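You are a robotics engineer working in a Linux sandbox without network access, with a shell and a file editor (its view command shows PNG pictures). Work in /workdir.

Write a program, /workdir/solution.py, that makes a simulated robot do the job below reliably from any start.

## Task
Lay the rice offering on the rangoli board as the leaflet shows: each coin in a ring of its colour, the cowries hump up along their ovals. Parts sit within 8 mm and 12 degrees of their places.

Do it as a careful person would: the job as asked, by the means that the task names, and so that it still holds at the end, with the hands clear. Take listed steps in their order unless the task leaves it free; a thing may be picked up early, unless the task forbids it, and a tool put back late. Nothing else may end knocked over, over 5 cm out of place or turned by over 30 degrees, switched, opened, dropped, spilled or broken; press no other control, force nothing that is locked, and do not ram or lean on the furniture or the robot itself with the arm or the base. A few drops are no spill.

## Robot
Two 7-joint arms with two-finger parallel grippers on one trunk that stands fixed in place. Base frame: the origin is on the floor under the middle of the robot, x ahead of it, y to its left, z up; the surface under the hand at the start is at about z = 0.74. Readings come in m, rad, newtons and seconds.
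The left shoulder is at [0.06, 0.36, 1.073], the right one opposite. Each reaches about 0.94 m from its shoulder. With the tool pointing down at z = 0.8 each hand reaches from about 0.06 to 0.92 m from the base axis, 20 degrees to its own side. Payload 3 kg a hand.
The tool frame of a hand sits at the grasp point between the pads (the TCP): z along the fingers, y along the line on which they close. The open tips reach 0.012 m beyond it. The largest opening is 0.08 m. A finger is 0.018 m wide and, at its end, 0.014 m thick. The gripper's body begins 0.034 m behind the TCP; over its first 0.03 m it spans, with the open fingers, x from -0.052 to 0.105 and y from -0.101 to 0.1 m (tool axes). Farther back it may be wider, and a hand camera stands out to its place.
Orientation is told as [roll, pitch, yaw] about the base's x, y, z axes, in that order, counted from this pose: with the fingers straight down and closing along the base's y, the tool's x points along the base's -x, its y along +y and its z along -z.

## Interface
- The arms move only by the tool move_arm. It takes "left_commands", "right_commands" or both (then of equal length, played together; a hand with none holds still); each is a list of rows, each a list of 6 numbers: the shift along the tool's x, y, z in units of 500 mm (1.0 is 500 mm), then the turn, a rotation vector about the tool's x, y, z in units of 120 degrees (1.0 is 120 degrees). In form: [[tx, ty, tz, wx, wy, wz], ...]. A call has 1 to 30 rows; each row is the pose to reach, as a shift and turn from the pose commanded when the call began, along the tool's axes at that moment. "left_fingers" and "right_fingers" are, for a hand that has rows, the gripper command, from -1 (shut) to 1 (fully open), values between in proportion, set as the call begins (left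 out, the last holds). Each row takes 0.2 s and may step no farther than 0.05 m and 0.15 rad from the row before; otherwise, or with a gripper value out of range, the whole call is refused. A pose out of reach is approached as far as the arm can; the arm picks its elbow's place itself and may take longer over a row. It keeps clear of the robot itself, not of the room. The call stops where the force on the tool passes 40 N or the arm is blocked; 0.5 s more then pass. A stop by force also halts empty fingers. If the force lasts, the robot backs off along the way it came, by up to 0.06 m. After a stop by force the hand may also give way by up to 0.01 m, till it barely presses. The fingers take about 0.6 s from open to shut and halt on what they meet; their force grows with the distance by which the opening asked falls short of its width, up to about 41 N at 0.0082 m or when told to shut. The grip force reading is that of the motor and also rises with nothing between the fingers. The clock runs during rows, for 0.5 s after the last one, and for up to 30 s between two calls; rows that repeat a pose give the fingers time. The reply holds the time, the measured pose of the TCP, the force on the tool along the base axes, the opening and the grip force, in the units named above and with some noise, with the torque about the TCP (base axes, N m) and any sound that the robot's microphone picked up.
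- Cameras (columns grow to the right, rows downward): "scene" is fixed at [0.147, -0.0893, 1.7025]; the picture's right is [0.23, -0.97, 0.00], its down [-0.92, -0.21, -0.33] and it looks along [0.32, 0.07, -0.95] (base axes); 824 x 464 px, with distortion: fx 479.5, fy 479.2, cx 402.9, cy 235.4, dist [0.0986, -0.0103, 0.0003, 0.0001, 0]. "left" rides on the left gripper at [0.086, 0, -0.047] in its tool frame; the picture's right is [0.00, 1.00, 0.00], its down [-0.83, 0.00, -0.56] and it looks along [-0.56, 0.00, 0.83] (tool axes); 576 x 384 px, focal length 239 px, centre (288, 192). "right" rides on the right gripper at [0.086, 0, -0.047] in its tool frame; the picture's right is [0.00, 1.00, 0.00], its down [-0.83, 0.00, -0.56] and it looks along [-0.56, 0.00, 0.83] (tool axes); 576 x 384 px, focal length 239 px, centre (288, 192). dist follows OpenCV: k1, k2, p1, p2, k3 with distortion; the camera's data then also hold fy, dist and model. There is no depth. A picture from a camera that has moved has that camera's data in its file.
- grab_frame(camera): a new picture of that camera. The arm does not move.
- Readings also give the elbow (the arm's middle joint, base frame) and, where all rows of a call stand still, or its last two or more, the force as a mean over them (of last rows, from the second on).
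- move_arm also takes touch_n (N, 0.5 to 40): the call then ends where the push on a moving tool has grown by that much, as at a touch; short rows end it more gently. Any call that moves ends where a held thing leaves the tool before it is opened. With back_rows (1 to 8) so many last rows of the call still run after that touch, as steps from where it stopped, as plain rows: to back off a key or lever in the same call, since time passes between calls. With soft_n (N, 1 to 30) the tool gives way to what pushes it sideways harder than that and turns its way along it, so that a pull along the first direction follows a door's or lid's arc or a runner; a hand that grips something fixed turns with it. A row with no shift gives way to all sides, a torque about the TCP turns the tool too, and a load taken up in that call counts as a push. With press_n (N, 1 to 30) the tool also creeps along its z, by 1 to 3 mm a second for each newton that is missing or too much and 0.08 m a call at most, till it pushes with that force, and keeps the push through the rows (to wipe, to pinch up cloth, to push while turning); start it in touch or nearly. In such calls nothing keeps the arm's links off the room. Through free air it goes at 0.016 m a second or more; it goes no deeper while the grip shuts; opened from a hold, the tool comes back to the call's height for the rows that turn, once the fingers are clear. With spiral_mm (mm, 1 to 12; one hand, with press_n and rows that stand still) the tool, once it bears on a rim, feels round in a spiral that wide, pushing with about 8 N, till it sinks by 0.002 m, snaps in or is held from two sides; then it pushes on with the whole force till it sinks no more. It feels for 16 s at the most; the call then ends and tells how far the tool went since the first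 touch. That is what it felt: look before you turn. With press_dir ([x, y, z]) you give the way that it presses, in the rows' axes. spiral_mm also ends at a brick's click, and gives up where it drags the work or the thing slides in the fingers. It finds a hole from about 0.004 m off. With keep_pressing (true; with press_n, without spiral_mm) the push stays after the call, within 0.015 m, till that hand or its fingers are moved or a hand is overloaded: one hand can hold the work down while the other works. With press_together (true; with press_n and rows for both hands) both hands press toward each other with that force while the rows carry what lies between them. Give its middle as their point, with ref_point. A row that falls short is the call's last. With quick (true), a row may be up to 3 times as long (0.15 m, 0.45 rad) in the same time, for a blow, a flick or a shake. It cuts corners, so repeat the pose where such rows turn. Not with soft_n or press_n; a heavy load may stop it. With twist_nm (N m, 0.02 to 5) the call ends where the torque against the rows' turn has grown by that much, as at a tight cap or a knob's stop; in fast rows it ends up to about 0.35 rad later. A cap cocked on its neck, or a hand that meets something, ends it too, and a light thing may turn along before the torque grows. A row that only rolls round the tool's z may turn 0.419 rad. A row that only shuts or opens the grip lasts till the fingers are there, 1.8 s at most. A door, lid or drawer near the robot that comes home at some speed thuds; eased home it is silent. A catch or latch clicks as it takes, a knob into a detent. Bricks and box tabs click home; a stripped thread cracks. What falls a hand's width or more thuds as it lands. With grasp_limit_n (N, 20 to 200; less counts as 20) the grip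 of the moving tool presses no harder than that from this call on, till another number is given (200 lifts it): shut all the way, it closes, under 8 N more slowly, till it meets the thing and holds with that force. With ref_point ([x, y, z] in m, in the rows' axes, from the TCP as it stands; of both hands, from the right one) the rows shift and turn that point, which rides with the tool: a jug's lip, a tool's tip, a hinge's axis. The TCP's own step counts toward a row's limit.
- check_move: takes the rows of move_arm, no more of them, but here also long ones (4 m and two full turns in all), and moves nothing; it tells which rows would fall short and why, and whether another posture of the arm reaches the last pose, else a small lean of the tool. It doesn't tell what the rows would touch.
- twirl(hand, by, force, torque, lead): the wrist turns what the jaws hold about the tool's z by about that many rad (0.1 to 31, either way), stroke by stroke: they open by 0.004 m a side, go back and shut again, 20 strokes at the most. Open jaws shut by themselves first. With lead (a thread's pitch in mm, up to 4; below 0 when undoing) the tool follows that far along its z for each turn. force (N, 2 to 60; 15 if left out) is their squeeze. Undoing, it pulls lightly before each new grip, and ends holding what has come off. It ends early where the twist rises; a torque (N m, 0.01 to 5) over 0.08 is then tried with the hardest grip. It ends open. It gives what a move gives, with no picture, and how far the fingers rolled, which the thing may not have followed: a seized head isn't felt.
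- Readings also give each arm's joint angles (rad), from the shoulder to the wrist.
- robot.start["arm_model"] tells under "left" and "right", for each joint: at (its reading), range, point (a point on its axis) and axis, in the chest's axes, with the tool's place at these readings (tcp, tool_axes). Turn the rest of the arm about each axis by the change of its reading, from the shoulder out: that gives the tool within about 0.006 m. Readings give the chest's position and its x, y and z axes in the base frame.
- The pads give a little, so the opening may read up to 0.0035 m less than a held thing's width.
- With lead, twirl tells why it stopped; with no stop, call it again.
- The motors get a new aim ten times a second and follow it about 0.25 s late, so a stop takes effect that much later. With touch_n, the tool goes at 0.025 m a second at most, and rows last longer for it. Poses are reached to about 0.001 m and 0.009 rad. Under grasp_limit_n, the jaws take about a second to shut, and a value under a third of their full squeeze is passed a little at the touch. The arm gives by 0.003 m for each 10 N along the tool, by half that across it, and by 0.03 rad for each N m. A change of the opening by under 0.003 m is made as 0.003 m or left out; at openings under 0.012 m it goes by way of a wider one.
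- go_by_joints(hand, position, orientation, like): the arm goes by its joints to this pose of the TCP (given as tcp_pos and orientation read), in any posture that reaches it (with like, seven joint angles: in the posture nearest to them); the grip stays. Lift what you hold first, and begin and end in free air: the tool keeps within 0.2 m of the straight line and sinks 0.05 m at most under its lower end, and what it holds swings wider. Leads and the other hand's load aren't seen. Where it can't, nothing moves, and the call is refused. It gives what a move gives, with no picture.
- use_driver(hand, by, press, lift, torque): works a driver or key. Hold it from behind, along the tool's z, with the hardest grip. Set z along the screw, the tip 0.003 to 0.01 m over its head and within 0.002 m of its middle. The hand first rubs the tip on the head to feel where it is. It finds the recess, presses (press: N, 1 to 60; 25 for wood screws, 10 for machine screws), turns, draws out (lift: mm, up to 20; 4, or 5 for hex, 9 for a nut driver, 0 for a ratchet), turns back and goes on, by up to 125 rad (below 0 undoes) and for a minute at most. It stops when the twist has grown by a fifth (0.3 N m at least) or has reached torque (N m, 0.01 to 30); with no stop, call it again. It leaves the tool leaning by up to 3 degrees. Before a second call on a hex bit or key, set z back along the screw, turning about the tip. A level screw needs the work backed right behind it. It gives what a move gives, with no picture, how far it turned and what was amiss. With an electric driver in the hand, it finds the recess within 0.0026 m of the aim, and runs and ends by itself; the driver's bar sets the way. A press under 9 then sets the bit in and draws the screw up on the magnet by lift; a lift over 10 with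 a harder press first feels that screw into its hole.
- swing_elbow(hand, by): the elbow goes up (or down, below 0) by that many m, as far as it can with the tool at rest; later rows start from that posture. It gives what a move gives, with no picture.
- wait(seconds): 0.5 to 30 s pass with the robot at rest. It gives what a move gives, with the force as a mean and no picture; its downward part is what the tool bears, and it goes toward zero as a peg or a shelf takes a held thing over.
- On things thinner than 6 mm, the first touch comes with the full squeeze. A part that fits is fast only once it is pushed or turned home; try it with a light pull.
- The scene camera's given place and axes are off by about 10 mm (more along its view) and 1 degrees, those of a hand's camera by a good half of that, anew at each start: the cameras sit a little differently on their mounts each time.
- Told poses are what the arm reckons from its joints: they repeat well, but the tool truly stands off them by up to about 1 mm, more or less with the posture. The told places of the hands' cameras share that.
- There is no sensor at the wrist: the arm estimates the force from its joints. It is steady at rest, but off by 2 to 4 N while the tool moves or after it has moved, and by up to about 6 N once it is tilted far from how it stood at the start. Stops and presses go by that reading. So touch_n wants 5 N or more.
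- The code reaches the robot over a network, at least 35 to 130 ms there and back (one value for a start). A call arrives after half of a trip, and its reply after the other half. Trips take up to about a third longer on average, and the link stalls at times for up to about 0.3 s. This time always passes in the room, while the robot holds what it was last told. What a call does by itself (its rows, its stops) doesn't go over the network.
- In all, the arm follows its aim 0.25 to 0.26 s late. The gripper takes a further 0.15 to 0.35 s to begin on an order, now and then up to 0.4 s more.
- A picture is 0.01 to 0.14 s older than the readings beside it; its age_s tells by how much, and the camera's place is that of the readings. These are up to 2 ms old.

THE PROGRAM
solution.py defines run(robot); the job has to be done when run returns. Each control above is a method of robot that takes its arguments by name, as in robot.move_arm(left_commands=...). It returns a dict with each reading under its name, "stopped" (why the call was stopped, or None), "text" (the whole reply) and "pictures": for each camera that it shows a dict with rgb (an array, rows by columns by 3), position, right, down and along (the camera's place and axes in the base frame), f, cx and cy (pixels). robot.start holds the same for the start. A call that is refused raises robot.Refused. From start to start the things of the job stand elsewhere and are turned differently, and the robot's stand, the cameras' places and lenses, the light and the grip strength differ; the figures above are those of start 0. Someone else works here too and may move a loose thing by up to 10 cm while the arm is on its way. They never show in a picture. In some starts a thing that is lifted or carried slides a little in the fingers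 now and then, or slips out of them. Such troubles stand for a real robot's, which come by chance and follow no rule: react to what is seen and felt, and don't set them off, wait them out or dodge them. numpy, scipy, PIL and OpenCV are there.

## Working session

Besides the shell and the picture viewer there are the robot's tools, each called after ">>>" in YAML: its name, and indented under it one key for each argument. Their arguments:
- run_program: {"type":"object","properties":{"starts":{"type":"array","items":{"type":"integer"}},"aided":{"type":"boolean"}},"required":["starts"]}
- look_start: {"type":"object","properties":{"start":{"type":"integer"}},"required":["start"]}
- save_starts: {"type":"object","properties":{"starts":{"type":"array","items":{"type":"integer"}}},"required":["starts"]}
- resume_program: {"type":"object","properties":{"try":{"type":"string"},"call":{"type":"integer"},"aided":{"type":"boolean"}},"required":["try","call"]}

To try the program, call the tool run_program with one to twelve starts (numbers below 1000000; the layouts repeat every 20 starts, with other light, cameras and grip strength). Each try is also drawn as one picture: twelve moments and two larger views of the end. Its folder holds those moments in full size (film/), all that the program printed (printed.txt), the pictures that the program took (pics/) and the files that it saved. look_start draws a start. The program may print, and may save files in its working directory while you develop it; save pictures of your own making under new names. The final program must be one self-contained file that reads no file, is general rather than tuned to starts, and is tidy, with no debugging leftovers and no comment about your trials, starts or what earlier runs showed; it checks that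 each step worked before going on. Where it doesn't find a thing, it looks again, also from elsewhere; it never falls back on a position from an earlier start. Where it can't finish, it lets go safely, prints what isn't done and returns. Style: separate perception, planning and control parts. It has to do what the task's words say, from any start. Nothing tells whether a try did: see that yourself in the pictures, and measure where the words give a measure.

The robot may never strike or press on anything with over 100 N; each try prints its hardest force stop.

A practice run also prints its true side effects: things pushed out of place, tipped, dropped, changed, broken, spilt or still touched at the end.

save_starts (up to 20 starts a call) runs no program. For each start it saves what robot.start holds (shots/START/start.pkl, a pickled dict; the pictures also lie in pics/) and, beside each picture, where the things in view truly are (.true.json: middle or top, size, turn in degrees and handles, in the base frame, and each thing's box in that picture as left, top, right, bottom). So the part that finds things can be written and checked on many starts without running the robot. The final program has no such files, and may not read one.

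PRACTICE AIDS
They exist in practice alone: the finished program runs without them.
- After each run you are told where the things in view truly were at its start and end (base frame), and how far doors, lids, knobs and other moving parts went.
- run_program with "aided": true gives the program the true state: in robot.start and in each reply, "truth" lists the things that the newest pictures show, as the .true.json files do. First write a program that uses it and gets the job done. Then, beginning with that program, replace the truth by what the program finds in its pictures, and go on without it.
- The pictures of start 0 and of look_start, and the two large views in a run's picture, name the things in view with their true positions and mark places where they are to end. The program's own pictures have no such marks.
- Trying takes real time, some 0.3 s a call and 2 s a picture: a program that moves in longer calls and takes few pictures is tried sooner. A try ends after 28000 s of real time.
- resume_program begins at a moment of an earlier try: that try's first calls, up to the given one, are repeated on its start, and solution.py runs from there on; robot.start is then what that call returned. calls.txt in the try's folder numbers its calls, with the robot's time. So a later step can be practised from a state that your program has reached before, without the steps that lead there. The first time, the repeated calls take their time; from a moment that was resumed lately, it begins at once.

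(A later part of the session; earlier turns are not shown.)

```bash
cd /workdir && sed -n 860,1270p core.py
```

```text
            self.trays.append(tray)
            return tray
        if apart(tray.pose, known.pose) > 10 * MM and fit_thing(view, known.kind, known.pose, 6 * MM).score < tray.score - 0.2:
            tray.pose[3] = known.pose[3] + wrap(tray.pose[3] - known.pose[3], np.pi)
            for rest in self.rests:
                if block_of(known).distance(rest.pose[:2]) < 0:
                    rest.pose = moved_along(rest.pose, known.pose, tray.pose)
            known.pose = tray.pose
        return None

    def add_rests(self, view, tray, parts):
        for part in parts:
            if part.kind in RESTS and block_of(tray).distance(part.pose[:2]) < 0:
                size, shift = RESTS[part.kind]
                pose = relevel(view, part.kind, part.pose, self.table + TRAY_FLOOR + size.height)
                pose[:3] += np.r_[shift * heading(pose[3]), -size.height]
                self.rests.append(Block(pose, size))

    def find_parts(self, view, centre, half):
        kinds = [place.kind for place in LEAFLET_STEPS]
        wanted = dict.fromkeys(place.kind for place in LEAFLET_STEPS if place not in self.laid)
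        fits = [fit_thing(view, kind, self.settle(view, kind, pose), 5 * MM) for kind in wanted
                for pose in candidates(view, kind, centre, half, 2 * kinds.count(kind) + 1)
                if self.on_table(view, pose)]
        found = []
        for fit in sorted(fits, key=lambda fit: -fit.score):
            known = found + [part for part in self.laid.values() if look_alike(fit, part)]
            if fit.seen and not any(rivals(view, fit, other) for other in known):
                found.append(fit)
        return found

    def find_stray(self, view, kind, centre, half):
        """Note the best match for a part in any attitude that the known parts do not account for."""
        look = TUMBLED[kind]
        z = self.table + 8 * MM + look.level
        scores, yaws, spots = tumbled_map(view, kind, at_height(centre, z), half)
        for part in self.parts() + self.doubts:
            near = np.linalg.norm(spots - shown_at(view, part, z), axis=2) < max(SIZES[kind].length, 17 * MM)
            if part in self.doubts:
                scores[near] -= 0.3 * (part.kind == kind)
            else:
                scores[near] -= 9 if part.kind == kind else 0.35 * (part not in self.loose and kind in SMALL)
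        best = np.unravel_index(scores.argmax(), scores.shape)
        pose = np.r_[spots[best], z - LOOKS[kind].level, yaws[best]]
        if scores[best] > look.least and self.on_table(view, pose):
            self.loose.append(Thing(kind, self.settle(view, kind, pose), scores[best] - 0.5, np.zeros(3)))
            if self.loose[-1] not in self.credible(kind):
                self.loose.pop()

    def on_table(self, view, pose):
        """Whether a spot lies neither on the leaflet nor beyond the table's near edge, where all is grey."""
        around = view.sample(view.colour, posed(oval(35 * MM, 35 * MM, 24), pose)[None])[0]
        inside = pose[0] > self.board[0] - BOARD_HALF or any(block.distance(pose[:2]) < 0 for block in self.floors())
        return not self.leaflet_height(pose[:2]) and (inside or np.mean(np.abs(around[:, 0]) > 0.15) > 0.4)

    def credible(self, kind):
        """The loose parts of a kind that were seen best, as many as are still wanted."""
        def credit(part):
            return part.score - 0.3 * sum(doubt.kind == kind and apart(doubt.pose, part.pose) < 12 * MM
                                          for doubt in self.doubts)

        wanted = sum(place.kind == kind and place not in self.laid for place in LEAFLET_STEPS)
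        return sorted((part for part in self.loose if part.kind == kind and credit(part) > 0), key=credit)[-wanted:]

    def part_for(self, place):
        return min(self.credible(place.kind), key=lambda part: apart(part.pose, self.goal(place)), default=None)

    def move_board(self, board):
        """The board stands elsewhere: what lies on it has gone along."""
        for part in self.laid.values():
            part.pose = moved_along(part.pose, self.board, board)
        self.board = board


# ====================================================================================== planning

@dataclass(frozen=True)
class Grip:
    """A way to hold a part. The pads bear on it at level over its underside and at shift along it. The
    fingertips reach beyond that by overlap, or by up to slack less. turn: the hand's yaw against the
    part's (None: any). give: by how much the opening may differ from width while the part is held."""
    width: float
    level: float
    overlap: float
    slack: float
    turn: float = None
    shift: float = 0.0
    cost: float = 0.0
    give: float = 3.5 * MM
    soft: bool = False


COIN_GRIP = Grip(31 * MM, 1.5 * MM, 3 * MM, 2.2 * MM)
GRIPS = {
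    "gold coin": [COIN_GRIP],
    "silver coin": [COIN_GRIP],
    "cowrie": [Grip(21.3 * MM, 5 * MM, 3.5 * MM, 3 * MM, turn=0.0),
               Grip(30.6 * MM, 5 * MM, 3.5 * MM, 2 * MM, turn=np.pi / 2, cost=3),
               Grip(27 * MM, 5 * MM, 3.5 * MM, 3 * MM, cost=14, give=7.5 * MM)],
    "stool": [Grip(55.8 * MM, 28 * MM, 11 * MM, 8 * MM, turn=0.0)],
    "leaf": [Grip(width * MM, 1 * MM, 4.5 * MM, 4.2 * MM, turn=0.0, shift=shift * MM, cost=cost)
             for width, shift, cost in ((58.5, -20, 0), (58.5, -32, 2), (58.5, -10, 4), (58.5, -42, 8), (55, 6, 9))],
    "cup": [Grip(39.2 * MM, 18 * MM, 9 * MM, 8 * MM)],
    "blossom": [Grip(26 * MM, 8 * MM, 6.5 * MM, 4 * MM, soft=True)],
}
SHOULDERS = {"left": (0.06, 0.36), "right": (0.06, -0.36)}
EASY_REACH, FULL_REACH, WRIST = 0.785, 0.83, 0.21   # horizontally from shoulder to wrist; wrist over fingertips
YAW_RANGE = (-185 * DEG, 112 * DEG)
LEANS = np.array([0, -6, -12, -18]) * DEG           # of the hand, to reach far
PITCHES = np.array([-28, -22, -16, -8, 0, 10, 20, 30, 38, 46]) * DEG   # of the hand, to right a part
RELEASE = 10 * MM                                    # by how much the fingers open to let go
CLEARANCE = 18 * MM                                  # over obstacles, enough for a part that slides in the fingers
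PLAYS = ((14.5 * MM, 0), (8 * MM, 4), (5 * MM, 10))   # by how much they open wider than a part, and the cost
ASIDES = np.array([0, -3, 3, -6, 6]) * MM           # of the pads against the part's middle


def hand_body(width, gap):
    """Points of the hand and wrist about the fingertips, with the fingers anywhere from width to gap."""
    def ticks(low, high, step):
        return np.linspace(low, high, int((high - low) / step) + 2)

    points = [(x, y, -46 * MM) for x in ticks(-52 * MM, 105 * MM, 12 * MM) for y in ticks(-0.101, 0.101, 12 * MM)]
    points += [(x, y, -rise * MM) for rise in (100, 150, 200, 250) for x, y in oval(65 * MM, 65 * MM, 8)]
    for rise in np.array([0, 5, 10, 20, 33]) * MM:
        half, thick = (np.interp(rise + 2 * MM, FINGER[:, 0], FINGER[:, i]) for i in (1, 2))
        points += [(x, side * y, -rise) for x in ticks(-half, half, 4.5 * MM)
                   for y in ticks(width / 2, gap / 2 + thick, 4.5 * MM) for side in (-1, 1)]
    return np.array(points)


def lowest(scene, body, poses, margin, without=None):
    """The least fingertip height at which the body keeps a sideways margin from all things at these poses."""
    cloud = np.vstack([body @ tool_axes(pose).T + [pose[0], pose[1], 0] for pose in poses])
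    height = (scene.table + scene.leaflet_height(cloud[:, :2], margin) - cloud[:, 2]).max()
    for block in scene.obstacles(without):
        low = cloud[cloud[:, 2] < block.top - height]
        height = np.max(block.top - low[block.distance(low[:, :2]) < margin, 2], initial=height)
    return height


def passing_height(scene, body, start, end):
    """The fingertip height at which the hand passes safely from start to end."""
    return lowest(scene, body, [start, *way_between(start, end, 15 * MM, 0.2)], 10 * MM) + CLEARANCE


def carrying_way(scene, body, start, end, part):
    """Hand poses from above start to above end that keep a load low, and clear of all that lies on the way."""
    way = np.array([start, *way_between(start, end, 18 * MM, 0.1)])
    needed = np.array([lowest(scene, body, [pose], 10 * MM, without=part) for pose in way]) + CLEARANCE
    steps = np.abs(np.subtract.outer(*2 * [np.arange(len(way))]))
    way[:, 2] = (needed - 10 * MM * np.maximum(steps - 1, 0)).max(1)
    return way


@dataclass
class Transfer:
    """One hand's way of taking a part to a goal pose. Fingertips that stay above highest would miss the part;
    with touch_down they feel for the surface under it first. At the end the part hangs by hang under them."""
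    side: str
    grip: Grip
    opening: float
    pick: np.ndarray
    cost: float
    highest: float = 0.0
    touch_down: bool = False
    put: np.ndarray = None
    goal: np.ndarray = None
    hang: float = 0.0


def strain(side, pose):
    """The cost of a hand pose for an arm: high near the end of its reach, and infinite beyond."""
    reach = apart(pose[:2] + WRIST * np.sin(pose[4]) * heading(pose[3]), SHOULDERS[side])
    if reach > FULL_REACH or not YAW_RANGE[0] < pose[3] < YAW_RANGE[1]:
        return np.inf
    return reach / 2 + max(reach - EASY_REACH, 0) / (3 * MM)


def corner_dip(pose):
    """By how much a leaning finger's corner lies under its tip."""
    return FINGER[0, 1] * abs(np.sin(pose[4]))


class Planner:
    """Finds the transfers of a part toward a place, the best first. A part that does not lie flat is turned
    upright between pick and put, in several transfers by way of a free spot if need be. While the board's
    middle is free, a part may be set down there for another grip or for the other hand.
    setbacks are hand poses at which a grasp has failed."""

    def __init__(self, scene, part, place, side, setbacks):
        self.scene, self.part, self.goal, self.setbacks = scene, part, scene.goal(place), setbacks
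        beside = part.pose[1] - scene.board[1]
        self.side = side if abs(beside) < BOARD_HALF else "left" if beside > 0 else "right"
        self.pitches, self.pitch_cost = (LEANS, 1 / (6 * DEG)) if part.flat else (PITCHES, 1 / (20 * DEG))
        self.parking = [] if part.flat or part.kind not in SMALL else list(self.parking_poses())

    def __iter__(self):
        stages, order = (self.fit_pick, self.puts, self.fit_put), itertools.count()
        queue = sorted((pick.cost, next(order), 0, pick) for pick in self.picks())
        while queue and queue[0][0] < np.inf:
            _, _, stage, transfer = heapq.heappop(queue)
            if stage == len(stages):
                yield transfer
                continue
            for option in stages[stage](transfer):
                heapq.heappush(queue, (option.cost, next(order), stage + 1, option))

    def holds(self):
        """The grips with the hand's yaw for them, and the angle by which the jaws then stand askew to the part."""
        axes = self.part.attitude.as_matrix()
        for grip in GRIPS[self.part.kind]:
            if grip.turn is None:
                for yaw in np.arctan2(axes[1, 2], axes[0, 2]) + np.arange(-24, 24) * 15 * DEG:
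                    yield grip, yaw, np.arcsin(abs(heading(yaw + np.pi / 2) @ axes[:2, 2]))
            else:
                x, y, z = axes[:, :2] @ heading(grip.turn + np.pi / 2)
                for yaw in wrap(np.arctan2(-x, y), np.pi) + np.array([-np.pi, 0, np.pi]):
                    yield grip, yaw, np.arcsin(min(abs(z), 1))

    def picks(self):
        """All ways to take hold of the part, before obstacles are considered."""
        part = self.part
        body = part.placed(BODIES[part.kind])
        for (grip, yaw, skew), pitch in itertools.product(self.holds(), self.pitches):
            if not YAW_RANGE[0] < yaw < YAW_RANGE[1]:
                continue
            centre, axes = part.placed(np.array([grip.shift, 0, grip.level])), tool_axes(hand_pose((0, 0), 0, yaw, pitch))
            tips = centre + axes[:, 2] * (grip.overlap + grip.width / 2 * np.sin(skew) * np.cos(pitch))
            tips[2] = max(tips[2], body[:, 2].min() + grip.level - grip.overlap)
            width = grip.width
            if not part.flat:
                width = max(width, 2 * np.abs((body - centre) @ axes[:, 1]).max())
                grip = replace(grip, give=grip.give + 1.5 * MM + grip.width / 4 * np.sin(skew))
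            cost = grip.cost + abs(pitch) * self.pitch_cost + skew / (1 * DEG if grip.soft else 3 * DEG)
            cost += 12 * sum(apart(pose, tips) < 10 * MM and abs(wrap(pose[3] - yaw, np.pi)) < 25 * DEG
                             for pose in self.setbacks)
            for aside, side in itertools.product(ASIDES, SHOULDERS):
                pick = np.r_[tips + aside * axes[:, 0], yaw, pitch, 0]
                effort = cost + abs(aside) / MM + 8 * (side != self.side) + strain(side, pick)
                yield from (Transfer(side, grip, min(width + play, 0.08), pick, effort + extra) for play, extra in PLAYS)

    def room(self, pose, body, slack):
        """The cost of the hand's lying among the other things at a pose, and by how much it has to stay higher."""
        choices = []
        for margin, cost in ((4 * MM, 0), (2 * MM, 3), (0.5 * MM, 11)):
            rise = max(lowest(self.scene, body, [pose], margin, without=self.part) + 0.4 * MM - pose[2], 0)
            choices.append((cost + 6 * rise / slack, rise) if rise < slack else (cost + 20 + 15 * (rise - slack) / MM, slack))
            if rise < 0.01 * MM:
                break
        return min(choices)

    def fit_pick(self, transfer):
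        grip, pick = transfer.grip, transfer.pick
        slack = grip.slack + corner_dip(pick) / 2
        cost, rise = self.room(pick, hand_body(grip.width, transfer.opening), slack)
        yield replace(transfer, pick=at_height(pick, pick[2] + rise), cost=transfer.cost + cost, highest=pick[2] + slack,
                      touch_down=grip.level < grip.overlap < grip.level + rise)

    def parking_poses(self):
        """For every pitch, a few hand poses with their cost at free spots of the trays and the board."""
        scene, part, spots = self.scene, self.part, []
        for floor in scene.floors():
            xy = posed(grid((0, 0), 0.1, 25 * MM, 0).reshape(-1, 3), floor.pose)[:, :2]
            others = [block for block in scene.obstacles(part) if block.top > floor.top]
            room = np.min([-floor.distance(xy)] + [block.distance(xy) for block in others], 0) - SIZES[part.kind].length
            spots += [(apart(spot, part.pose) / (40 * MM) - min(free, 60 * MM) / (10 * MM), spot, floor)
                      for spot, free in zip(xy, room) if free > 20 * MM]
        spots.sort(key=lambda spot: spot[0])
        body = hand_body(0, GRIPS[part.kind][-1].width + RELEASE)
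        for pitch in PITCHES:
            options = []
            for (cost, spot, floor), quarter in itertools.product(spots[:30], range(-2, 2)):
                pose = hand_pose(spot, floor.top, wrap(floor.pose[3], np.pi / 2) + quarter * np.pi / 2, pitch)
                height = lowest(scene, body, [pose], 6 * MM, without=part) - floor.top
                options.append((cost + height / (2 * MM) + strain(self.side, pose), cost, pose))
            yield from (option[1:] for option in heapq.nsmallest(4, options, key=lambda option: option[0]))

    def turned_over(self, pick, pitch):
        """The part's yaw and its angle of tilt once the hand that holds it has gone to this pitch."""
        about = np.r_[heading(pick[3] + np.pi / 2), 0] * (pitch - pick[4])
        yaw, tilt = split_attitude(Rotation.from_rotvec(about) * self.part.attitude)
        return yaw, np.linalg.norm(tilt)

    def puts(self, transfer):
        """All ways to set the part down after a pick, before obstacles are considered."""
        scene, part, pick = self.scene, self.part, transfer.pick
        goals = [(self.goal, 0)]
        if part.flat and part.kind in SMALL and apart(part.pose, scene.board) > 20 * MM and not any(
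                place.kind == "stool" for place in scene.laid):
            goals.append((np.r_[scene.board[:3], self.goal[3]], 30))
        period = SYMMETRY.get(part.kind, np.pi / 4)
        easy = np.pi / 2 if transfer.grip.soft or part.kind == "leaf" else 0.0
        for pitch in pick[4:5] if part.flat else PITCHES:
            yaw, tilt = self.turned_over(pick, pitch)
            ends = [(cost + (tilt / (6 * DEG)) ** 2 + 0.5 * abs(pick[3] + turn - easy), hand_pose(goal, goal[2], pick[3] + turn, pitch))
                    for goal, cost in goals for turn in wrap(goal[3] - yaw, period) + period * np.arange(-4, 5)]
            ends += [(20 + cost + tilt / (3 * DEG), pose) for cost, pose in self.parking if pose[4] == pitch]
            for cost, put in ends:
                turn = put[3] - pick[3]
                cost += transfer.cost + abs(turn) + abs(pitch) * self.pitch_cost + strain(transfer.side, put)
                if cost < np.inf:
                    yield replace(transfer, put=put, goal=np.r_[put[:3], yaw + turn], cost=cost)

    def fit_put(self, transfer):
        part, grip, goal = self.part, transfer.grip, transfer.goal
        turn = tool_axes(transfer.put) @ tool_axes(transfer.pick).T
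        body = (part.placed(BODIES[part.kind]) - part.middle) @ turn.T
        put = np.r_[goal[:3] + turn @ (transfer.pick[:3] - part.middle) - [0, 0, body[:, 2].min()], transfer.put[3:]]
        hang = put[2] - goal[2]
        put[2] = max(put[2], goal[2] + 0.4 * MM + corner_dip(put))
        cost, rise = self.room(put, hand_body(grip.width, grip.width + RELEASE), 3 * MM if part.flat else 8 * MM)
        fall = put[2] - goal[2] - hang + rise
        yield replace(transfer, put=at_height(put, put[2] + rise), hang=hang,
                      cost=transfer.cost + cost + max(fall - 4 * MM, 0) / MM)


def loaded_body(part, transfer):
    """Points of the hand together with those of the part that it holds."""
    body = np.vstack([BODIES[part.kind] * [share, share, 1] for share in (1, 0.65, 0.3)])
    load = (part.placed(body) - transfer.pick[:3]) @ tool_axes(transfer.pick)
    return np.vstack([hand_body(transfer.grip.width, transfer.grip.width), load])


def survey_pose(scene, xy):
    return camera_at(np.add(xy, [-70 * MM, 0]), scene.board[2] + 0.27, 0, 20 * DEG)


def calibration_poses(scene, sign):
    """Views of the board from different sides and heights; the last looks down beside it."""
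    middle, z = scene.board[:2], scene.board[2]
    poses = [camera_at(middle - back * heading(yaw), z + height, yaw)
             for yaw, back, height in ((0, 0.125, 0.26), (-sign * 80 * DEG, 0.11, 0.22), (sign * 45 * DEG, 0.11, 0.17))]
    return poses + [survey_pose(scene, middle + [0, sign * 0.26])]


def look_down_pose(scene, part, yaw):
    """The hand pose in which the camera looks nearly straight down on a part."""
    size, angle = SIZES[part.kind], yaw - part.pose[3]
    back = 18 * MM + max(size.length * abs(np.cos(angle)), size.width * abs(np.sin(angle)))
    return camera_at(part.pose[:2] - back * heading(yaw), max(scene.board[2] - 5 * MM, part.pose[2]) + 137 * MM, yaw)


def all_round_poses(scene, part):
    """Hand poses in which the camera sees a part from four sides."""
    z = max(scene.board[2], part.middle[2] - 10 * MM) + 135 * MM
    return [camera_at(part.pose[:2] - 0.1 * heading(yaw), z, yaw) for yaw in np.array([85, -5, -95, -180]) * DEG]


# ======================================================================================= control

class Arm:
    ROWS_PER_CALL = 22

    def __init__(self, robot, side):
        self.robot, self.side = robot, side
        self.mount, self.white = np.zeros(6), None
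        self.read(robot.start)

    def read(self, reply):
        roll, pitch, yaw = reply[f"{self.side}_orientation"]
        self.pose = np.r_[reply[f"{self.side}_tcp_pos"], wrap(yaw + 45 * DEG) - 45 * DEG, pitch, roll]
        self.pose[:3] += FINGERTIP * tool_axes(self.pose)[:, 2]
        self.gap = reply[f"{self.side}_finger_gap"]
        self.squeeze = reply[f"{self.side}_grip_force"]
        self.stopped = reply.get("stopped")

    @property
    def dropped(self):
        return "left the tool" in (self.stopped or "")

    def rows(self, poses):
        here, rows = tool_axes(self.pose), []
        for pose in poses:
            there = tool_axes(pose)
            shift = here.T @ (pose[:3] - self.pose[:3] - FINGERTIP * (there[:, 2] - here[:, 2]))
            rows.append(np.r_[shift / 0.5, Rotation.from_matrix(here.T @ there).as_rotvec() / (120 * DEG)].tolist())
        return rows

    def send(self, rows, gap=None, **options):
        options[f"{self.side}_commands"] = rows
        if gap is not None:
            options[f"{self.side}_fingers"] = float(np.clip(gap / 0.04 - 1, -1, 1))
        self.read(self.robot.move_arm(**options))

    def follow(self, way, gap=None, **options):
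        """Go through a list of poses; True if nothing stopped the hand."""
        for first in range(0, len(way), self.ROWS_PER_CALL):
            if first and np.linalg.norm(self.pose[:3] - way[first - 1, :3]) > 8 * MM:
                return False
            self.send(self.rows(way[first:first + self.ROWS_PER_CALL]), gap, **options)
            if self.stopped:
                return False
        return True

    def move(self, pose, step=40 * MM, gap=None, **options):
        return self.follow(way_between(self.pose, pose, step, 0.13), gap, **options)

    def is_over(self, pose):
        return apart(self.pose, pose) < 2.5 * MM and abs(self.pose[3] - pose[3]) < 3 * DEG

    def reaches(self, *poses):
        legs = zip((self.pose, *poses), poses)
        way = np.vstack([way_between(start, end, 0.3, 1.0) for start, end in legs])
        return "every row is in reach" in self.robot.check_move(**{f"{self.side}_commands": self.rows(way)})["text"]

    def feel_down(self, pose, step=2.5 * MM):
        """Sink slowly to a pose, but no farther than to a touch; True if there was one.
        The force reading is rough, so a touch counts only when it comes again at the same height."""
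        for _ in range(8):
            before, rows = self.pose[2], self.rows(way_between(self.pose, pose, step, 0.13))
            self.send(rows[:28] + 2 * [rows[:28][-1]], touch_n=6)   # still rows keep watch while the arm catches up
```

```bash
cd /workdir && sed -n 1270,1700p core.py
```

```text
            self.send(rows[:28] + 2 * [rows[:28][-1]], touch_n=6)   # still rows keep watch while the arm catches up
            if self.dropped or len(rows) <= 28 and not self.stopped:
                return False
            if before - self.pose[2] < 0.7 * MM:
                break
        return True

    def set_gap(self, gap, limit=20, rows=1):
        self.send([[0.0] * 6] * rows, gap, grasp_limit_n=limit)

    def open_to(self, gap):
        for _ in range(3):
            if self.gap < gap - 3 * MM:
                self.set_gap(gap)

    def grasp(self, grip):
        """Close on a part; True if the fingers then hold something of its width."""
        if grip.soft:
            return any(self.pinch(grip.width, spare) for spare in (1.6 * MM, 1.3 * MM))
        self.set_gap(0)
        return self.holds(grip)

    def holds(self, grip):
        return not self.dropped and abs(self.gap - grip.width) < grip.give

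    def pinch(self, width, spare):
        """Hold a soft part without driving the jaws into it. They reach an opening only to about a
        millimetre, so they are set anew until they stand just clear of it, then closed by their least step."""
        aim = ask = width + spare
        for attempt in range(16):
            self.open_to(width + (7 + 4 * (attempt * 0.618 % 1)) * MM)
            self.set_gap(ask, limit=200 if attempt % 3 == 0 else 20, rows=3)
            if -0.35 * MM < self.gap - aim < (0.35 + 0.03 * attempt) * MM:
                self.set_gap(self.gap - 2.7 * MM, rows=4)
                return self.squeeze > 0.3
            ask = np.clip(ask + 0.6 * (aim - self.gap), aim - 0.4 * MM, aim + 0.6 * MM)
        return False

    def view(self):
        return View(self.robot.grab_frame(camera=self.side)["pictures"][self.side], self.gap, self.mount)


# ========================================================================= the job, step by step

class Unfinished(Exception):
    """The job cannot go on."""


class Offering:
    ATTEMPTS = 16             # for one place
    LOOK_GAP = 70 * MM
    TRAVEL_HEIGHT = 75 * MM   # of the empty hand's fingertips over the board

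    def __init__(self, robot):
        self.arms = {side: Arm(robot, side) for side in ("right", "left")}
        self.arm = self.scene = self.held = None
        self.setbacks = []
        self.upset = set()    # kinds of which a part may have toppled
        self.attempts, self.corrections = Counter(), Counter()

    def do_all(self):
        """Take the leaflet's steps in their order. A step that cannot be done is taken up again at the end."""
        self.get_bearings()
        for _ in range(3):
            postponed = []
            while place := self.next_place(postponed):
                try:
                    self.lay(place)
                except Unfinished as trouble:
                    print(f"Postponed: {trouble}.")
                    postponed.append(place)
            self.review()
            if not self.missing():
                return

    def missing(self):
        return [place for place in LEAFLET_STEPS if self.scene is None or place not in self.scene.laid]

    def next_place(self, postponed):
        for place in self.missing():
            if place not in postponed:
                return place
            if place.kind in ("stool", "leaf"):   # all later parts rest on these
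                break
        return None

    # ---- getting about

    def travel(self, pose, gap=LOOK_GAP, low=False):
        """Take the empty hand up, across and down to a pose, or to as near above it as is safe."""
        arm, level = self.arm, 0.0
        if self.scene:
            level = passing_height(self.scene, hand_body(0, max(gap, arm.gap)), arm.pose, pose)
            if not low:
                level = max(level, self.scene.board[2] + self.TRAVEL_HEIGHT)
        if arm.pose[2] < level - 3 * MM:
            arm.move(at_height(arm.pose, level), 25 * MM)
        return arm.move(at_height(pose, max(pose[2], level)), gap=gap)

    def park(self):
        self.travel(hand_pose((0.42, np.sign(SHOULDERS[self.arm.side][1]) * 0.45), TABLE_ABOUT + 0.25))

    def use(self, side):
        """Go on with this hand, with the other one out of its way."""
        if self.arm is not self.arms[side]:
            self.arm = next(arm for arm in self.arms.values() if arm.side != side)
            self.park()
            self.arm = self.arms[side]

    def use_nearer(self, xy):
        distance = {side: apart(xy, shoulder) for side, shoulder in SHOULDERS.items()}
        if distance[self.arm.side] > min(distance.values()) + 0.1:
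            self.use(min(distance, key=distance.get))

    def look(self):
        return self.arm.view().prepare(self.arm.white, self.scene.board)

    def survey(self, xy, lost):
        self.use_nearer(xy)
        self.travel(survey_pose(self.scene, xy), gap=0.08)
        self.scene.survey(self.look(), lost)

    # ---- finding the board and calibrating the cameras on it

    def get_bearings(self):
        for side in self.arms:
            self.use(side)
            if self.scene and self.calibrate_camera():
                continue
            if not any(self.find_board() and self.feel_board() and self.calibrate_camera() for _ in range(3)):
                raise Unfinished(f"the board was not found with the {side} camera")

    def find_board(self):
        """Look for the board from high above; True if it shows."""
        heights, yaws = TABLE_ABOUT + BOARD_THICK + np.arange(-24, 25, 8) * MM, np.arange(-135, -45, 3) * DEG
        for xy in ((0.48, -0.05), (0.45, -0.25), (0.45, 0.12), (0.58, -0.05)):
            self.travel(hand_pose(xy, TABLE_ABOUT + 0.31, 0, 15 * DEG), gap=0.08)
            score, board = spot_board(self.arm.view(), np.add(xy, [0.07, 0]), 0.25, heights, yaws)
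            if score > 0.3:
                self.scene = self.scene or Scene(board, board[:2] + [LEAFLET_BEHIND, 0])
                self.scene.board = at_height(board, TABLE_ABOUT + BOARD_THICK)
                return True
        return False

    def feel_board(self):
        """Take the board's height from a light touch on its bare middle; True if it was felt."""
        board = self.scene.board
        self.travel(hand_pose(board, board[2] + 30 * MM), gap=20 * MM)
        felt = self.arm.feel_down(hand_pose(board, board[2] - 25 * MM), 1.2 * MM)
        if felt:
            board[2] = self.arm.pose[2]
        return felt

    def calibrate_camera(self):
        """Fit the working camera's mount and white on the board, and survey the tray on its side;
        False if the board does not show as expected."""
        arm, scene, views = self.arm, self.scene, []
        arm.mount = np.zeros(6)
        for pose in calibration_poses(scene, np.sign(SHOULDERS[arm.side][1])):
            self.travel(pose, gap=0.08)
            views.append(arm.view())
        mount, board, share = calibrate_on_board(views, scene.board)
        if share < 0.5:
            return False
        scene.board = orient_board(views[:-1], board)
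        arm.mount, arm.white = mount, paint_colour(views[:-1], scene.board, WHITE_SPOTS)
        scene.find_leaflet(views[0].prepare(arm.white, scene.board))
        scene.survey(views[-1].prepare(arm.white, scene.board))
        return True

    def follow_board(self, view):
        """If a view shows that the board has been moved, find it anew; True if so."""
        scene = self.scene
        board, share = fit_board(view, scene.board)
        if share > 0.3 and apart(board, scene.board) < 4 * MM:
            return False
        rough = spot_board(view, scene.board, 0.11, scene.board[2:3], scene.board[3] + np.arange(-30, 31, 2) * DEG)[1]
        board, new_share = fit_board(view, rough)
        if new_share < 0.4 or apart(board, scene.board) < 4 * MM:
            return False
        scene.move_board(board)
        return True

    # ---- one step of the leaflet

    def lay(self, place):
        """One attempt at a place: find a part for it, measure it, take it there and look at the result."""
        scene = self.scene
        self.attempts[place] += 1
        if self.attempts[place] > self.ATTEMPTS:
            raise Unfinished(f"the {place.name} could not be laid")
        part = scene.part_for(place) or self.search(place)
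        if not (part.flat and part.kind not in self.upset and self.inspect(part, place) or self.examine(part)):
            scene.doubts.append(part)
            self.look_again(part, part.pose)
            return
        if not self.accept(part, place):
            if not self.transfer(part, place):
                self.upset.add(part.kind)
                self.look_again(part, self.arm.pose)
                self.review()
                return
            if not (self.check(part) and self.accept(part, place)):
                return
        if self.attempts[place] > 1:
            self.review()

    def look_again(self, part, pose):
        self.scene.loose.remove(part)
        self.survey(pose[:2], part.kind)

    def accept(self, part, place):
        """Count a part as laid if it lies well enough in its place."""
        patient = self.corrections[place] < 2 and part.kind != "leaf"
        if not self.lies_well(part, place, AIMED_FIT if patient else ALLOWED_FIT):
            return False
        self.scene.loose.remove(part)
        self.scene.laid[place] = part
        return True

    def lies_well(self, part, place, limits=ALLOWED_FIT):
        return part.flat and np.all(misfit(part.kind, part.pose, self.scene.goal(place)) <= limits)

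    def search(self, place):
        """Look over the trays, the board and the table round them until a part for the place shows."""
        for offset in ((0, 0.26), (0, -0.26), (0, 0), (-0.12, 0.14), (-0.12, -0.14), (0.05, 0.36), (0.05, -0.36),
                       (-0.12, 0.36), (-0.12, -0.36)):
            self.survey(self.scene.board[:2] + offset, place.kind)
            part = self.scene.part_for(place)
            if part:
                return part
        raise Unfinished(f"no {place.kind} was found")

    def plan(self, part, place):
        return iter(Planner(self.scene, part, place, self.arm.side, self.setbacks))

    def inspect(self, part, place):
        """Measure a part from above and again with the fingers over it; False unless it lies flat there."""
        scene, views, fits = self.scene, [], []
        transfer = next(self.plan(part, place), None)
        if transfer is None:
            return False
        self.use(transfer.side)
        for close in (False, True):
            if close:
                over = part.pose[:2] + transfer.grip.shift * heading(part.pose[3])
                self.travel(hand_pose(over, block_of(part).top + 23 * MM, *transfer.pick[3:5]), low=True)
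            else:
                self.travel(look_down_pose(scene, part, transfer.pick[3]))
            views.append(self.look())
            fits.append(fit_thing(views[-1], part.kind, part.pose, 16 * MM))
            if not fits[-1].seen:
                return False
            part.pose = fits[-1].pose
        measured, mismatch = triangulate(views, fits)
        z = scene.nearest_level(relevel(views[0], part.kind, fits[0].pose, measured))
        if mismatch > 5 * MM or not -6 * MM < measured - z < 4 * MM:
            return False
        first, second = (fit_thing(view, part.kind, relevel(view, part.kind, fit.pose, z), 3 * MM).pose
                         for view, fit in zip(views, fits))
        second[3] = first[3] + wrap(second[3] - first[3], np.pi)
        part.pose = (first + second) / 2
        return True

    def examine(self, part):
        """Measure a part in whatever attitude from four sides; False if it is not there."""
        self.use_nearer(part.pose)
        poses, views = all_round_poses(self.scene, part), []
        for pose in sorted(poses, key=lambda pose: pose[3], reverse=self.arm.pose[3] > -45 * DEG):
            self.travel(pose, gap=0.08)
            views.append(self.look())
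        fit = identify(views, part)
        if fit:
            self.scene.take_over(part, fit)
        return fit is not None

    def check(self, part):
        """Look at a part that has just been set down; False if it does not show there."""
        self.travel(at_height(self.arm.pose, part.pose[2] + 65 * MM))
        view = self.look()
        self.follow_board(view)
        fit = fit_thing(view, part.kind, part.pose, 12 * MM)
        if fit.seen:
            part.pose = fit.pose
        else:
            self.upset.add(part.kind)
        return fit.seen

    def transfer(self, part, place):
        """Pick a part up and set it down at or toward its place; False if it was not held to the end."""
        self.corrections[place] += apart(part.pose, self.scene.goal(place)) < 15 * MM
        for transfer in itertools.islice(self.plan(part, place), 100):
            self.use(transfer.side)
            if self.arm.reaches(transfer.pick, transfer.put):
                return self.pick_up(part, transfer) and self.carry(part, transfer) and self.set_down(part, transfer)
        raise Unfinished(f"the {place.name} is out of reach")

    def pick_up(self, part, transfer):
        arm, pick = self.arm, transfer.pick
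        above = at_height(pick, block_of(part).top + 15 * MM)
        self.travel(above, transfer.opening, low=apart(arm.pose, pick) < 30 * MM)
        if arm.feel_down(at_height(pick, pick[2] - 2 * MM * transfer.touch_down), 2 * MM):
            arm.move(at_height(arm.pose, arm.pose[2] + 0.4 * MM))
        elif transfer.touch_down:
            arm.move(pick)
        if arm.is_over(pick) and arm.pose[2] < max(transfer.highest, pick[2] + 2.5 * MM):
            if arm.grasp(transfer.grip):
                self.held = transfer
                return True
            arm.open_to(transfer.opening)
        self.setbacks.append(pick)
        return False

    def carry(self, part, transfer):
        arm, scene, body = self.arm, self.scene, loaded_body(part, transfer)
        for _ in range(3):
            way = carrying_way(scene, body, arm.pose, transfer.put, part)
            if not (arm.move(way[0], 15 * MM) and arm.follow(way[1:]) and arm.holds(transfer.grip)):
                self.let_go()
                return False
            view, board = self.look(), scene.board
            if not self.follow_board(view):
                break
            transfer.put, transfer.goal = (moved_along(pose, board, scene.board) for pose in (transfer.put, transfer.goal))
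        if part.kind == "leaf":
            self.aim_leaf(view, transfer)
        return True

    def aim_leaf(self, view, transfer):
        """Allow for how the leaf really lies in the fingers, since it is hard to take from the stool again."""
        expected = at_height(transfer.goal, self.arm.pose[2] - min(transfer.hang, 0))
        fit = fit_thing(view, "leaf", expected, 12 * MM)
        if fit.seen:
            transfer.put = moved_along(transfer.put, fit.pose, transfer.goal)
            self.arm.move(at_height(transfer.put, self.arm.pose[2]))

    def set_down(self, part, transfer):
        arm = self.arm
        arm.feel_down(transfer.put, 2 * MM)
        arm.open_to(min(transfer.grip.width + RELEASE, 0.08))
        self.held, part.pose = None, transfer.goal
        if not part.flat:
            part.tilt = np.zeros(3)   # how it has settled remains to be seen
        return True

    def let_go(self):
        """Put down gently whatever the hand still holds, and open it."""
        arm, transfer = self.arm, self.held
        if transfer and arm.holds(transfer.grip):
            z = max(self.scene.levels(arm.pose[:2])) + max(transfer.hang, 0)
            arm.feel_down(at_height(arm.pose, z), 2 * MM)
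            arm.open_to(transfer.grip.width + RELEASE)
        self.held = None

    # ---- the end

    def review(self):
        """Look over the board, and count as loose again what no longer shows in its place."""
        scene = self.scene
        if not scene.laid:
            return
        self.travel(survey_pose(scene, scene.board[:2]), gap=0.08)
        view = self.look()
        if self.follow_board(view):
            view = self.look()
        for place, part in list(scene.laid.items()):
            if scene.is_covered(part):
                continue
            fit = fit_thing(view, place.kind, scene.goal(place), 12 * MM)
            if not (fit.seen and self.lies_well(fit, place) or self.examine(part) and self.lies_well(part, place)):
                self.upset.add(part.kind)
                scene.loose.append(scene.laid.pop(place))

    def finish(self):
        if self.arm:
            self.let_go()
            self.park()


def run(robot):
    job = Offering(robot)
    try:
        job.do_all()
    except (Unfinished, robot.Refused) as trouble:
        print(f"Stopped: {trouble}.")
    finally:
        job.finish()
    missing = [place.name for place in job.missing()]
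    print("Not done: " + ", ".join(missing) + "." if missing else "The offering is laid.")
```

```bash
cd /workdir && cat dev_tail.py && echo ------- && cat drop_tail.py && echo ------ && cat mk.sh ed.py lg.py dv.py && echo ----- && cat ev.py && ls runs | tail -20
```

```text
# ================= DEV ONLY
import sys as _sys, pickle as _pk, time as _tm, traceback as _tb
_log = None; _meta = []; _T = {}; _S = dict(clock=0)
_KIND = {'gold': 'gold coin', 'silver': 'silver coin', 'cowrie': 'cowrie', 'stool': 'stool', 'betel': 'leaf', 'cup': 'cup', 'blossom': 'blossom', 'board': 'board', 'shell tray': 'shell tray', 'flower tray': 'flower tray', 'leaflet': 'leaflet'}
def _L(*a): print('%4d' % _S['clock'], *a, file=_log); _log.flush()
def _p(p): return '(%.1f %.1f %.1f %.0f%s)' % (*(np.array(p[:3]) * 1e3), p[3] / DEG, ' lean%.0f' % (p[4] / DEG) if len(p) > 4 and abs(p[4]) > .03 else '')
def _truth(kind, p):
    T = [t for t in _S.get('truth') or [] if t['kind'] == kind]
    if not T: return ''
    t = min(T, key=lambda t: apart(t['centre'], p)); e = (np.array(p[:2]) - t['centre'][:2]) * 1e3
    y = ' dyaw %.0f' % (wrap(p[3] - t['yaw'] * DEG, SYMMETRY.get(kind, np.pi)) / DEG) if kind in SYMMETRY or kind in TRAYS + ('board',) else ''
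    return '| err %.1f %.1f z%.0f%s%s' % (*e, t['foot_top_z'][0] * 1e3, y, ' TILT %d' % t['tilt'] if t['tilt'] > 8 else '')
class _Robot:
    def __init__(s, r): s.r = r; s.start = r.start; s.Refused = r.Refused; s.n = 0
    def move_arm(s, **k):
        r = s.r.move_arm(**k); s.n += 1; _S['clock'] = r['clock']; h = 'left' if 'left_commands' in k else 'right'
        if r['stopped']: _L('     stop', r['stopped'][-400:][:130].split('hand)')[-1][:42], 'z%.1f' % (r[h + '_tcp_pos'][2] * 1e3 - 12), 'F', r[h + '_contact_force'])
        return r
    def check_move(s, **k):
        r = s.r.check_move(**k); s.n += 1
        if 'every row is in reach' not in r['text']: _L('     unreach', r['text'][:200].replace('\n', '|'))
        return r
    def grab_frame(s, camera):
        r = s.r.grab_frame(camera=camera); s.n += 1; t = r.get('truth'); t = t['things'] if isinstance(t, dict) else t
        for x in t or []: x['kind'] = ([v for k, v in _KIND.items() if k in x['name']] + ['other'])[0]
        _S['truth'] = t; j = _S['job']; a = j.arms[camera]
        _meta.append(dict(call=s.n, hand=camera, truth=t, gap=a.gap, pose=a.pose.copy(), mount=a.mount.copy(), white=a.white, tag=[f.name for f in _tb.extract_stack() if f.name not in ('look', 'view', 'grab_frame', 'w')][-1], board=None if j.scene is None else j.scene.board.copy(), fits=[]))
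        return r
def _wrap(owner, name, after=None, before=None):
    f = getattr(owner, name) if not isinstance(owner, dict) else owner[name]
    def w(*a, **k):
        if before: before(*a, **k)
        r = f(*a, **k)
        if after: after(r, *a, **k)
        return r
    if isinstance(owner, dict): owner[name] = w
    else: setattr(owner, name, w)
def _fit(r, view, kind, guess, half):
    if half > 8 * MM:
        _meta[-1]['fits'].append((kind, guess.copy(), half, r.pose.copy(), r.score))
        _L('   fit %s #%d %s %s %.2f%s' % (_meta[-1]['tag'], _meta[-1]['call'], kind, _p(r.pose), r.score, '' if r.seen else ' UNSEEN'), _truth(kind, r.pose))
_wrap(globals(), 'fit_thing', _fit)
_wrap(globals(), 'triangulate', lambda r, *a: _L('   tri z %.1f mismatch %.1f' % (r[0] * 1e3, r[1] * 1e3)))
_wrap(globals(), 'fit_board', lambda r, v, b, *a: _meta[-1]['tag'] in ('carry', 'check', 'review') and _L('   board share %.2f shift %.1f' % (r[1], apart(r[0], b) * 1e3)))
_wrap(Scene, 'survey', lambda r, s, v, *a: _L(' SURVEY #%d' % _meta[-1]['call'], *['%s%s%.2f%s;' % (p.kind[:6] + '*' * (not p.flat), _p(p.pose), p.score, _truth(p.kind, p.pose)) for p in s.trays + s.loose]))
_wrap(Offering, '__init__', lambda r, j, rb: _S.update(job=j))
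_wrap(Offering, 'lay', before=lambda j, p: _L('==', p.name, _p(j.scene.goal(p))))
_wrap(Offering, 'calibrate_camera', lambda r, j: _L('CAL', r, 'leaflet', np.round(j.scene.leaflet * 1e3), j.arm.side, _p(j.scene.board), _truth('board', j.scene.board), np.round(j.arm.mount[:3] * 1e3)))
_wrap(Offering, 'inspect', lambda r, j, p, t: _L('  inspect', r, _p(p.pose), _truth(p.kind, p.pose)))
_wrap(globals(), 'identify', lambda r, v, p: _L('  examine #%d' % _meta[-1]['call'], p.kind, 'NONE' if r is None else '%s tilt %.0f @%.0f %.2f %s' % (_p(r.pose), np.linalg.norm(r.tilt) / DEG, np.arctan2(r.tilt[1], r.tilt[0]) / DEG, r.score, _truth(r.kind, r.pose))))
_wrap(Offering, 'pick_up', lambda r, j, p, t: _L('  pick', r or 'FAILED', _p(j.arm.pose), 'gap %.1f %.1fN' % (j.arm.gap * 1e3, j.arm.squeeze)),
      lambda j, p, t: _L('  plan', t.side, _p(t.pick), _p(t.put), 'open %.0f cost %.1f' % (t.opening * 1e3, t.cost), 'touchdown' * bool(t.touch_down)))
_wrap(Offering, 'carry', lambda r, j, p, t: _L('  carry', r or 'LOST', _p(j.arm.pose), 'gap %.1f %.1fN' % (j.arm.gap * 1e3, j.arm.squeeze)))
_wrap(Offering, 'set_down', lambda r, j, p, t: _L('  put', _p(j.arm.pose), 'gap %.1f' % (j.arm.gap * 1e3)))
_wrap(Offering, 'accept', lambda r, j, p, pl: (r or apart(p.pose, j.scene.goal(pl)) < .02) and _L('  accept' if r else '  REJECT', np.round(misfit(p.kind, p.pose, j.scene.goal(pl)) / [MM, DEG], 1)))
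_wrap(Arm, 'set_gap', lambda r, a, gap, limit=20, rows=1: rows > 1 and _L('     ask %.1f (%d) -> %.1f %.1fN' % (gap * 1e3, limit, a.gap * 1e3, a.squeeze)))
_wrap(Arm, 'follow', lambda r, a, way, *x, **k: r and np.linalg.norm(a.pose[:3] - way[-1][:3]) > .004 and _L('     short', _p(way[-1]), _p(a.pose)))
_run = run
def run(robot):
    global _log
    _log = open('log.txt', 'w'); t0 = _tm.process_time(); rb = _Robot(robot)
    try: _run(rb)
    except Exception: _L(_tb.format_exc()); print('CRASH', _tb.format_exc()[-300:])
    _L('END calls', rb.n, 'cpu %.0f' % (_tm.process_time() - t0), 'missing', [p.name for p in _S['job'].missing()])
    _pk.dump(_meta, open('meta.pkl', 'wb'))
-------


# ================= DEV ONLY: the fingers open on the way, to practise recovery
_DROP = dict(p=0.5, kinds=None, rng=None, done=Counter())
_follow = Arm.follow
def _dropping(a, way, gap=None, **k):
    j = _S['job']
    if _DROP['rng'] is None: _DROP['rng'] = np.random.default_rng(int(abs(a.robot.start['left_tcp_pos'][0]) * 1e4) + int(np.asarray(a.robot.start['pictures']['scene']['rgb'], int).sum() % 1000))
    rng = _DROP['rng']; place = _S.get('place')
    if _sys._getframe(1).f_code.co_name == 'carry' and len(way) > 5 and not _DROP['done'][place]:
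        _DROP['done'][place] += 1
        if (_DROP['kinds'] is None or place.kind in _DROP['kinds']) and rng.random() < _DROP['p'] * (.6 if place.kind in COINS else 1.6 if place.kind in ('cup', 'blossom') else 1):
            n = rng.integers(0, len(way) - 3)
            if rng.random() < .5: n = int(np.clip(np.argmin(np.abs(j.scene.floors()[0].distance(way[:, :2]) - rng.uniform(-.005, .06))) - 1, 0, len(way) - 4))
            if n and not _follow(a, way[:n]): return False
            a.send(a.rows(way[n:n + 4]), min(a.gap + .012, .08)); _L('  DROP', place.kind, _p(way[n + 1]), _p(a.pose))
            return False
    return _follow(a, way, gap, **k)
Arm.follow = _dropping
_wrap(Offering, 'lay', before=lambda j, p: _S.update(place=p))
------
#!/bin/bash
cd /workdir; cat core.py dev_tail.py $1 > solution.py; python -c "import solution"
def sub(*pairs,path='/workdir/core.py'):
    s=open(path).read()
    for a,b in zip(pairs[::2],pairs[1::2]):
        assert s.count(a)==1,(s.count(a),a)
        s=s.replace(a,b)
    open(path,'w').write(s)
"""compact log: only attempts with trouble. lg.py run start [from to [filter]]"""
import sys,re
L=open('/workdir/runs/%s_start%s/log.txt'%tuple(sys.argv[1:3])).read().split('\n')
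a,b=(map(int,sys.argv[3:5]) if len(sys.argv)>3 else (0,99999)); only=sys.argv[5] if len(sys.argv)>5 else ''
blocks=[[]]
for l in L:
    if '== ' in l: blocks.append([])
    blocks[-1].append(l)
for B in blocks[1:]:
    txt='\n'.join(B); name=B[0].split('== ')[1]
    if not a<=int(B[0].split()[0])<=b or only not in name: continue
    if not re.search('FAILED|LOST|UNSEEN|REJECT|False|examine|short|Traceback|limit|SURVEY|END',txt): continue
    kind='cowrie' if 'cowrie' in name else 'blosso' if 'blossom' in name else [w for w in('gold','silver','stool','leaf','cup') if w in name][0]
    out=[]; un=0
    for l in B:
        if not l[:5].strip().isdigit(): out.append(l); continue
        t,l=l.strip().split(' ',1); l=l.strip()
        if l.startswith(('ask','board share','tri','carry True','put','inspect True')): continue
        if l.startswith('unreach'): un+=1; continue
        if l.startswith('fit') and 'UNSEEN' not in l and not l.startswith('fit check'): continue
        if l.startswith('SURVEY'): l=l[:l.index('#')+5]+''.join(p for p in l[l.index('#')+4:].split(';') if 'TILT' in p or kind in p)
        if l.startswith('pick True'): l='pick'+l.split(')')[1]
        if l.startswith('stop'): l=re.sub(r' F .*','',l.replace(': ',''))
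        if l.startswith('=='): l=t+' '+l.split('(')[0]
        if l.startswith('plan'): l='unreach%d '%un*(un>0)+l; un=0
        if l.startswith('DROP'): l='DROP'
        if l.startswith('carry'): l='LOST'+l[10:].split('gap')[0]
        out.append(re.sub(r'(\d)\.\d\b(?=[ )])',r'\1',l).replace('the force on the tool changed by as much','touch').replace('| err','e').replace('examine','ex').replace(' coin','')[:200])
    print(' ; '.join(out))
"""dev helpers for runs made with dev_tail.py"""
from core import *; import pickle,glob,json,ds
def load(d):
    m=pickle.load(open(d+'/meta.pkl','rb'))
    fs=sorted((f[:-4] for f in glob.glob(d+'/pics/*.png') if '/000_' not in f),key=lambda f:int(f.split('/')[-1].split('_')[0]))
    for x,f in zip(m,fs): x['file']=f
    return m
def view(x,m=None):
    if x['white'] is None or x['tag']=='calibrate_camera': y=[y for y in m if y['hand']==x['hand'] and y['white'] is not None][0]; x={**x,'white':y['white'],'mount':y['mount'],'board':y['board']}
    return View(ds.pic(x['file']),x['gap'],x['mount']).prepare(x['white'],x['board'])
def at(m,call): return [x for x in m if x['call']==call][0]
def show(v,things=(),scale=2,colour=(255,0,0)):
    im=cv2.resize(np.clip(v.rgb,0,255).astype(np.uint8),None,fx=scale,fy=scale,interpolation=cv2.INTER_CUBIC)
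    for kind,pose in things:
        h=cv2.convexHull(np.float32((v.project(posed(LOOKS[kind].shape,pose))+.5)*scale-.5)); cv2.polylines(im,[np.round(h*16).astype(np.int32)],True,colour,1,cv2.LINE_AA,4)
    return im
def crop(v,p,size=.05,n=200,z=None):
    g=grid(p,size,2*size/n,p[2] if z is None else z); return np.clip(v.sample(v.rgb,g),0,255).astype(np.uint8)[:n,:n]
-----
"""summary of dev runs: last true pose of each part against its place, and unusual events"""
import sys,glob,pickle,re,numpy as np
from core import *
for d in sorted(sum([glob.glob('/workdir/runs/%s_*'%a) for a in sys.argv[1:]],[])):
    L=open(d+'/log.txt').read().split('\n'); o=''
    try:
        m=pickle.load(open(d+'/meta.pkl','rb')); T=m[-1]['truth']
        if T:
            B=[t for t in T if t['kind']=='board'][0]; sc=Scene(np.r_[B['centre'][:2],.76,B['yaw']*DEG]); worst=[]
            for pl in LEAFLET_STEPS:
                g=sc.goal(pl); X=[t for t in T if t['kind']==pl.kind]
                if not X: worst.append((99,0,0,pl.name)); continue
                t=min(X,key=lambda t:apart(t['centre'],g)); e=misfit(pl.kind,np.r_[t['centre'][:2],g[2],t['yaw']*DEG],g)/[MM,DEG]; worst.append((*e,t['tilt'],pl.name))
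            o='max %.1fmm (%s) %.1fdeg tilt %.0f'%(max(worst)[0],max(worst)[3],max(w[1] for w in worst),max(w[2] for w in worst))
    except Exception as e: o='no meta '+repr(e)
    ev=[l.split()[0]+':'+k for l in L for k in('FAILED','LOST','UNSEEN','REJECT','inspect False','TILT','unreach','short','Traceback','passed its limit','touchdown') if k in l and not(k=='TILT' and 'SURVEY' in l)]
    print(d.split('/')[-1],o,'|',L[-2][:90] if len(L)>1 else '','|',' '.join(ev[:24]))
021_start75
021_start76
021_start77
022_start78
022_start79
022_start80
022_start81
022_start82
022_start83
022_start84
022_start85
022_start86
022_start87
022_start88
022_start89
023_start81
024_start90
024_start91
024_start92
024_start93
```

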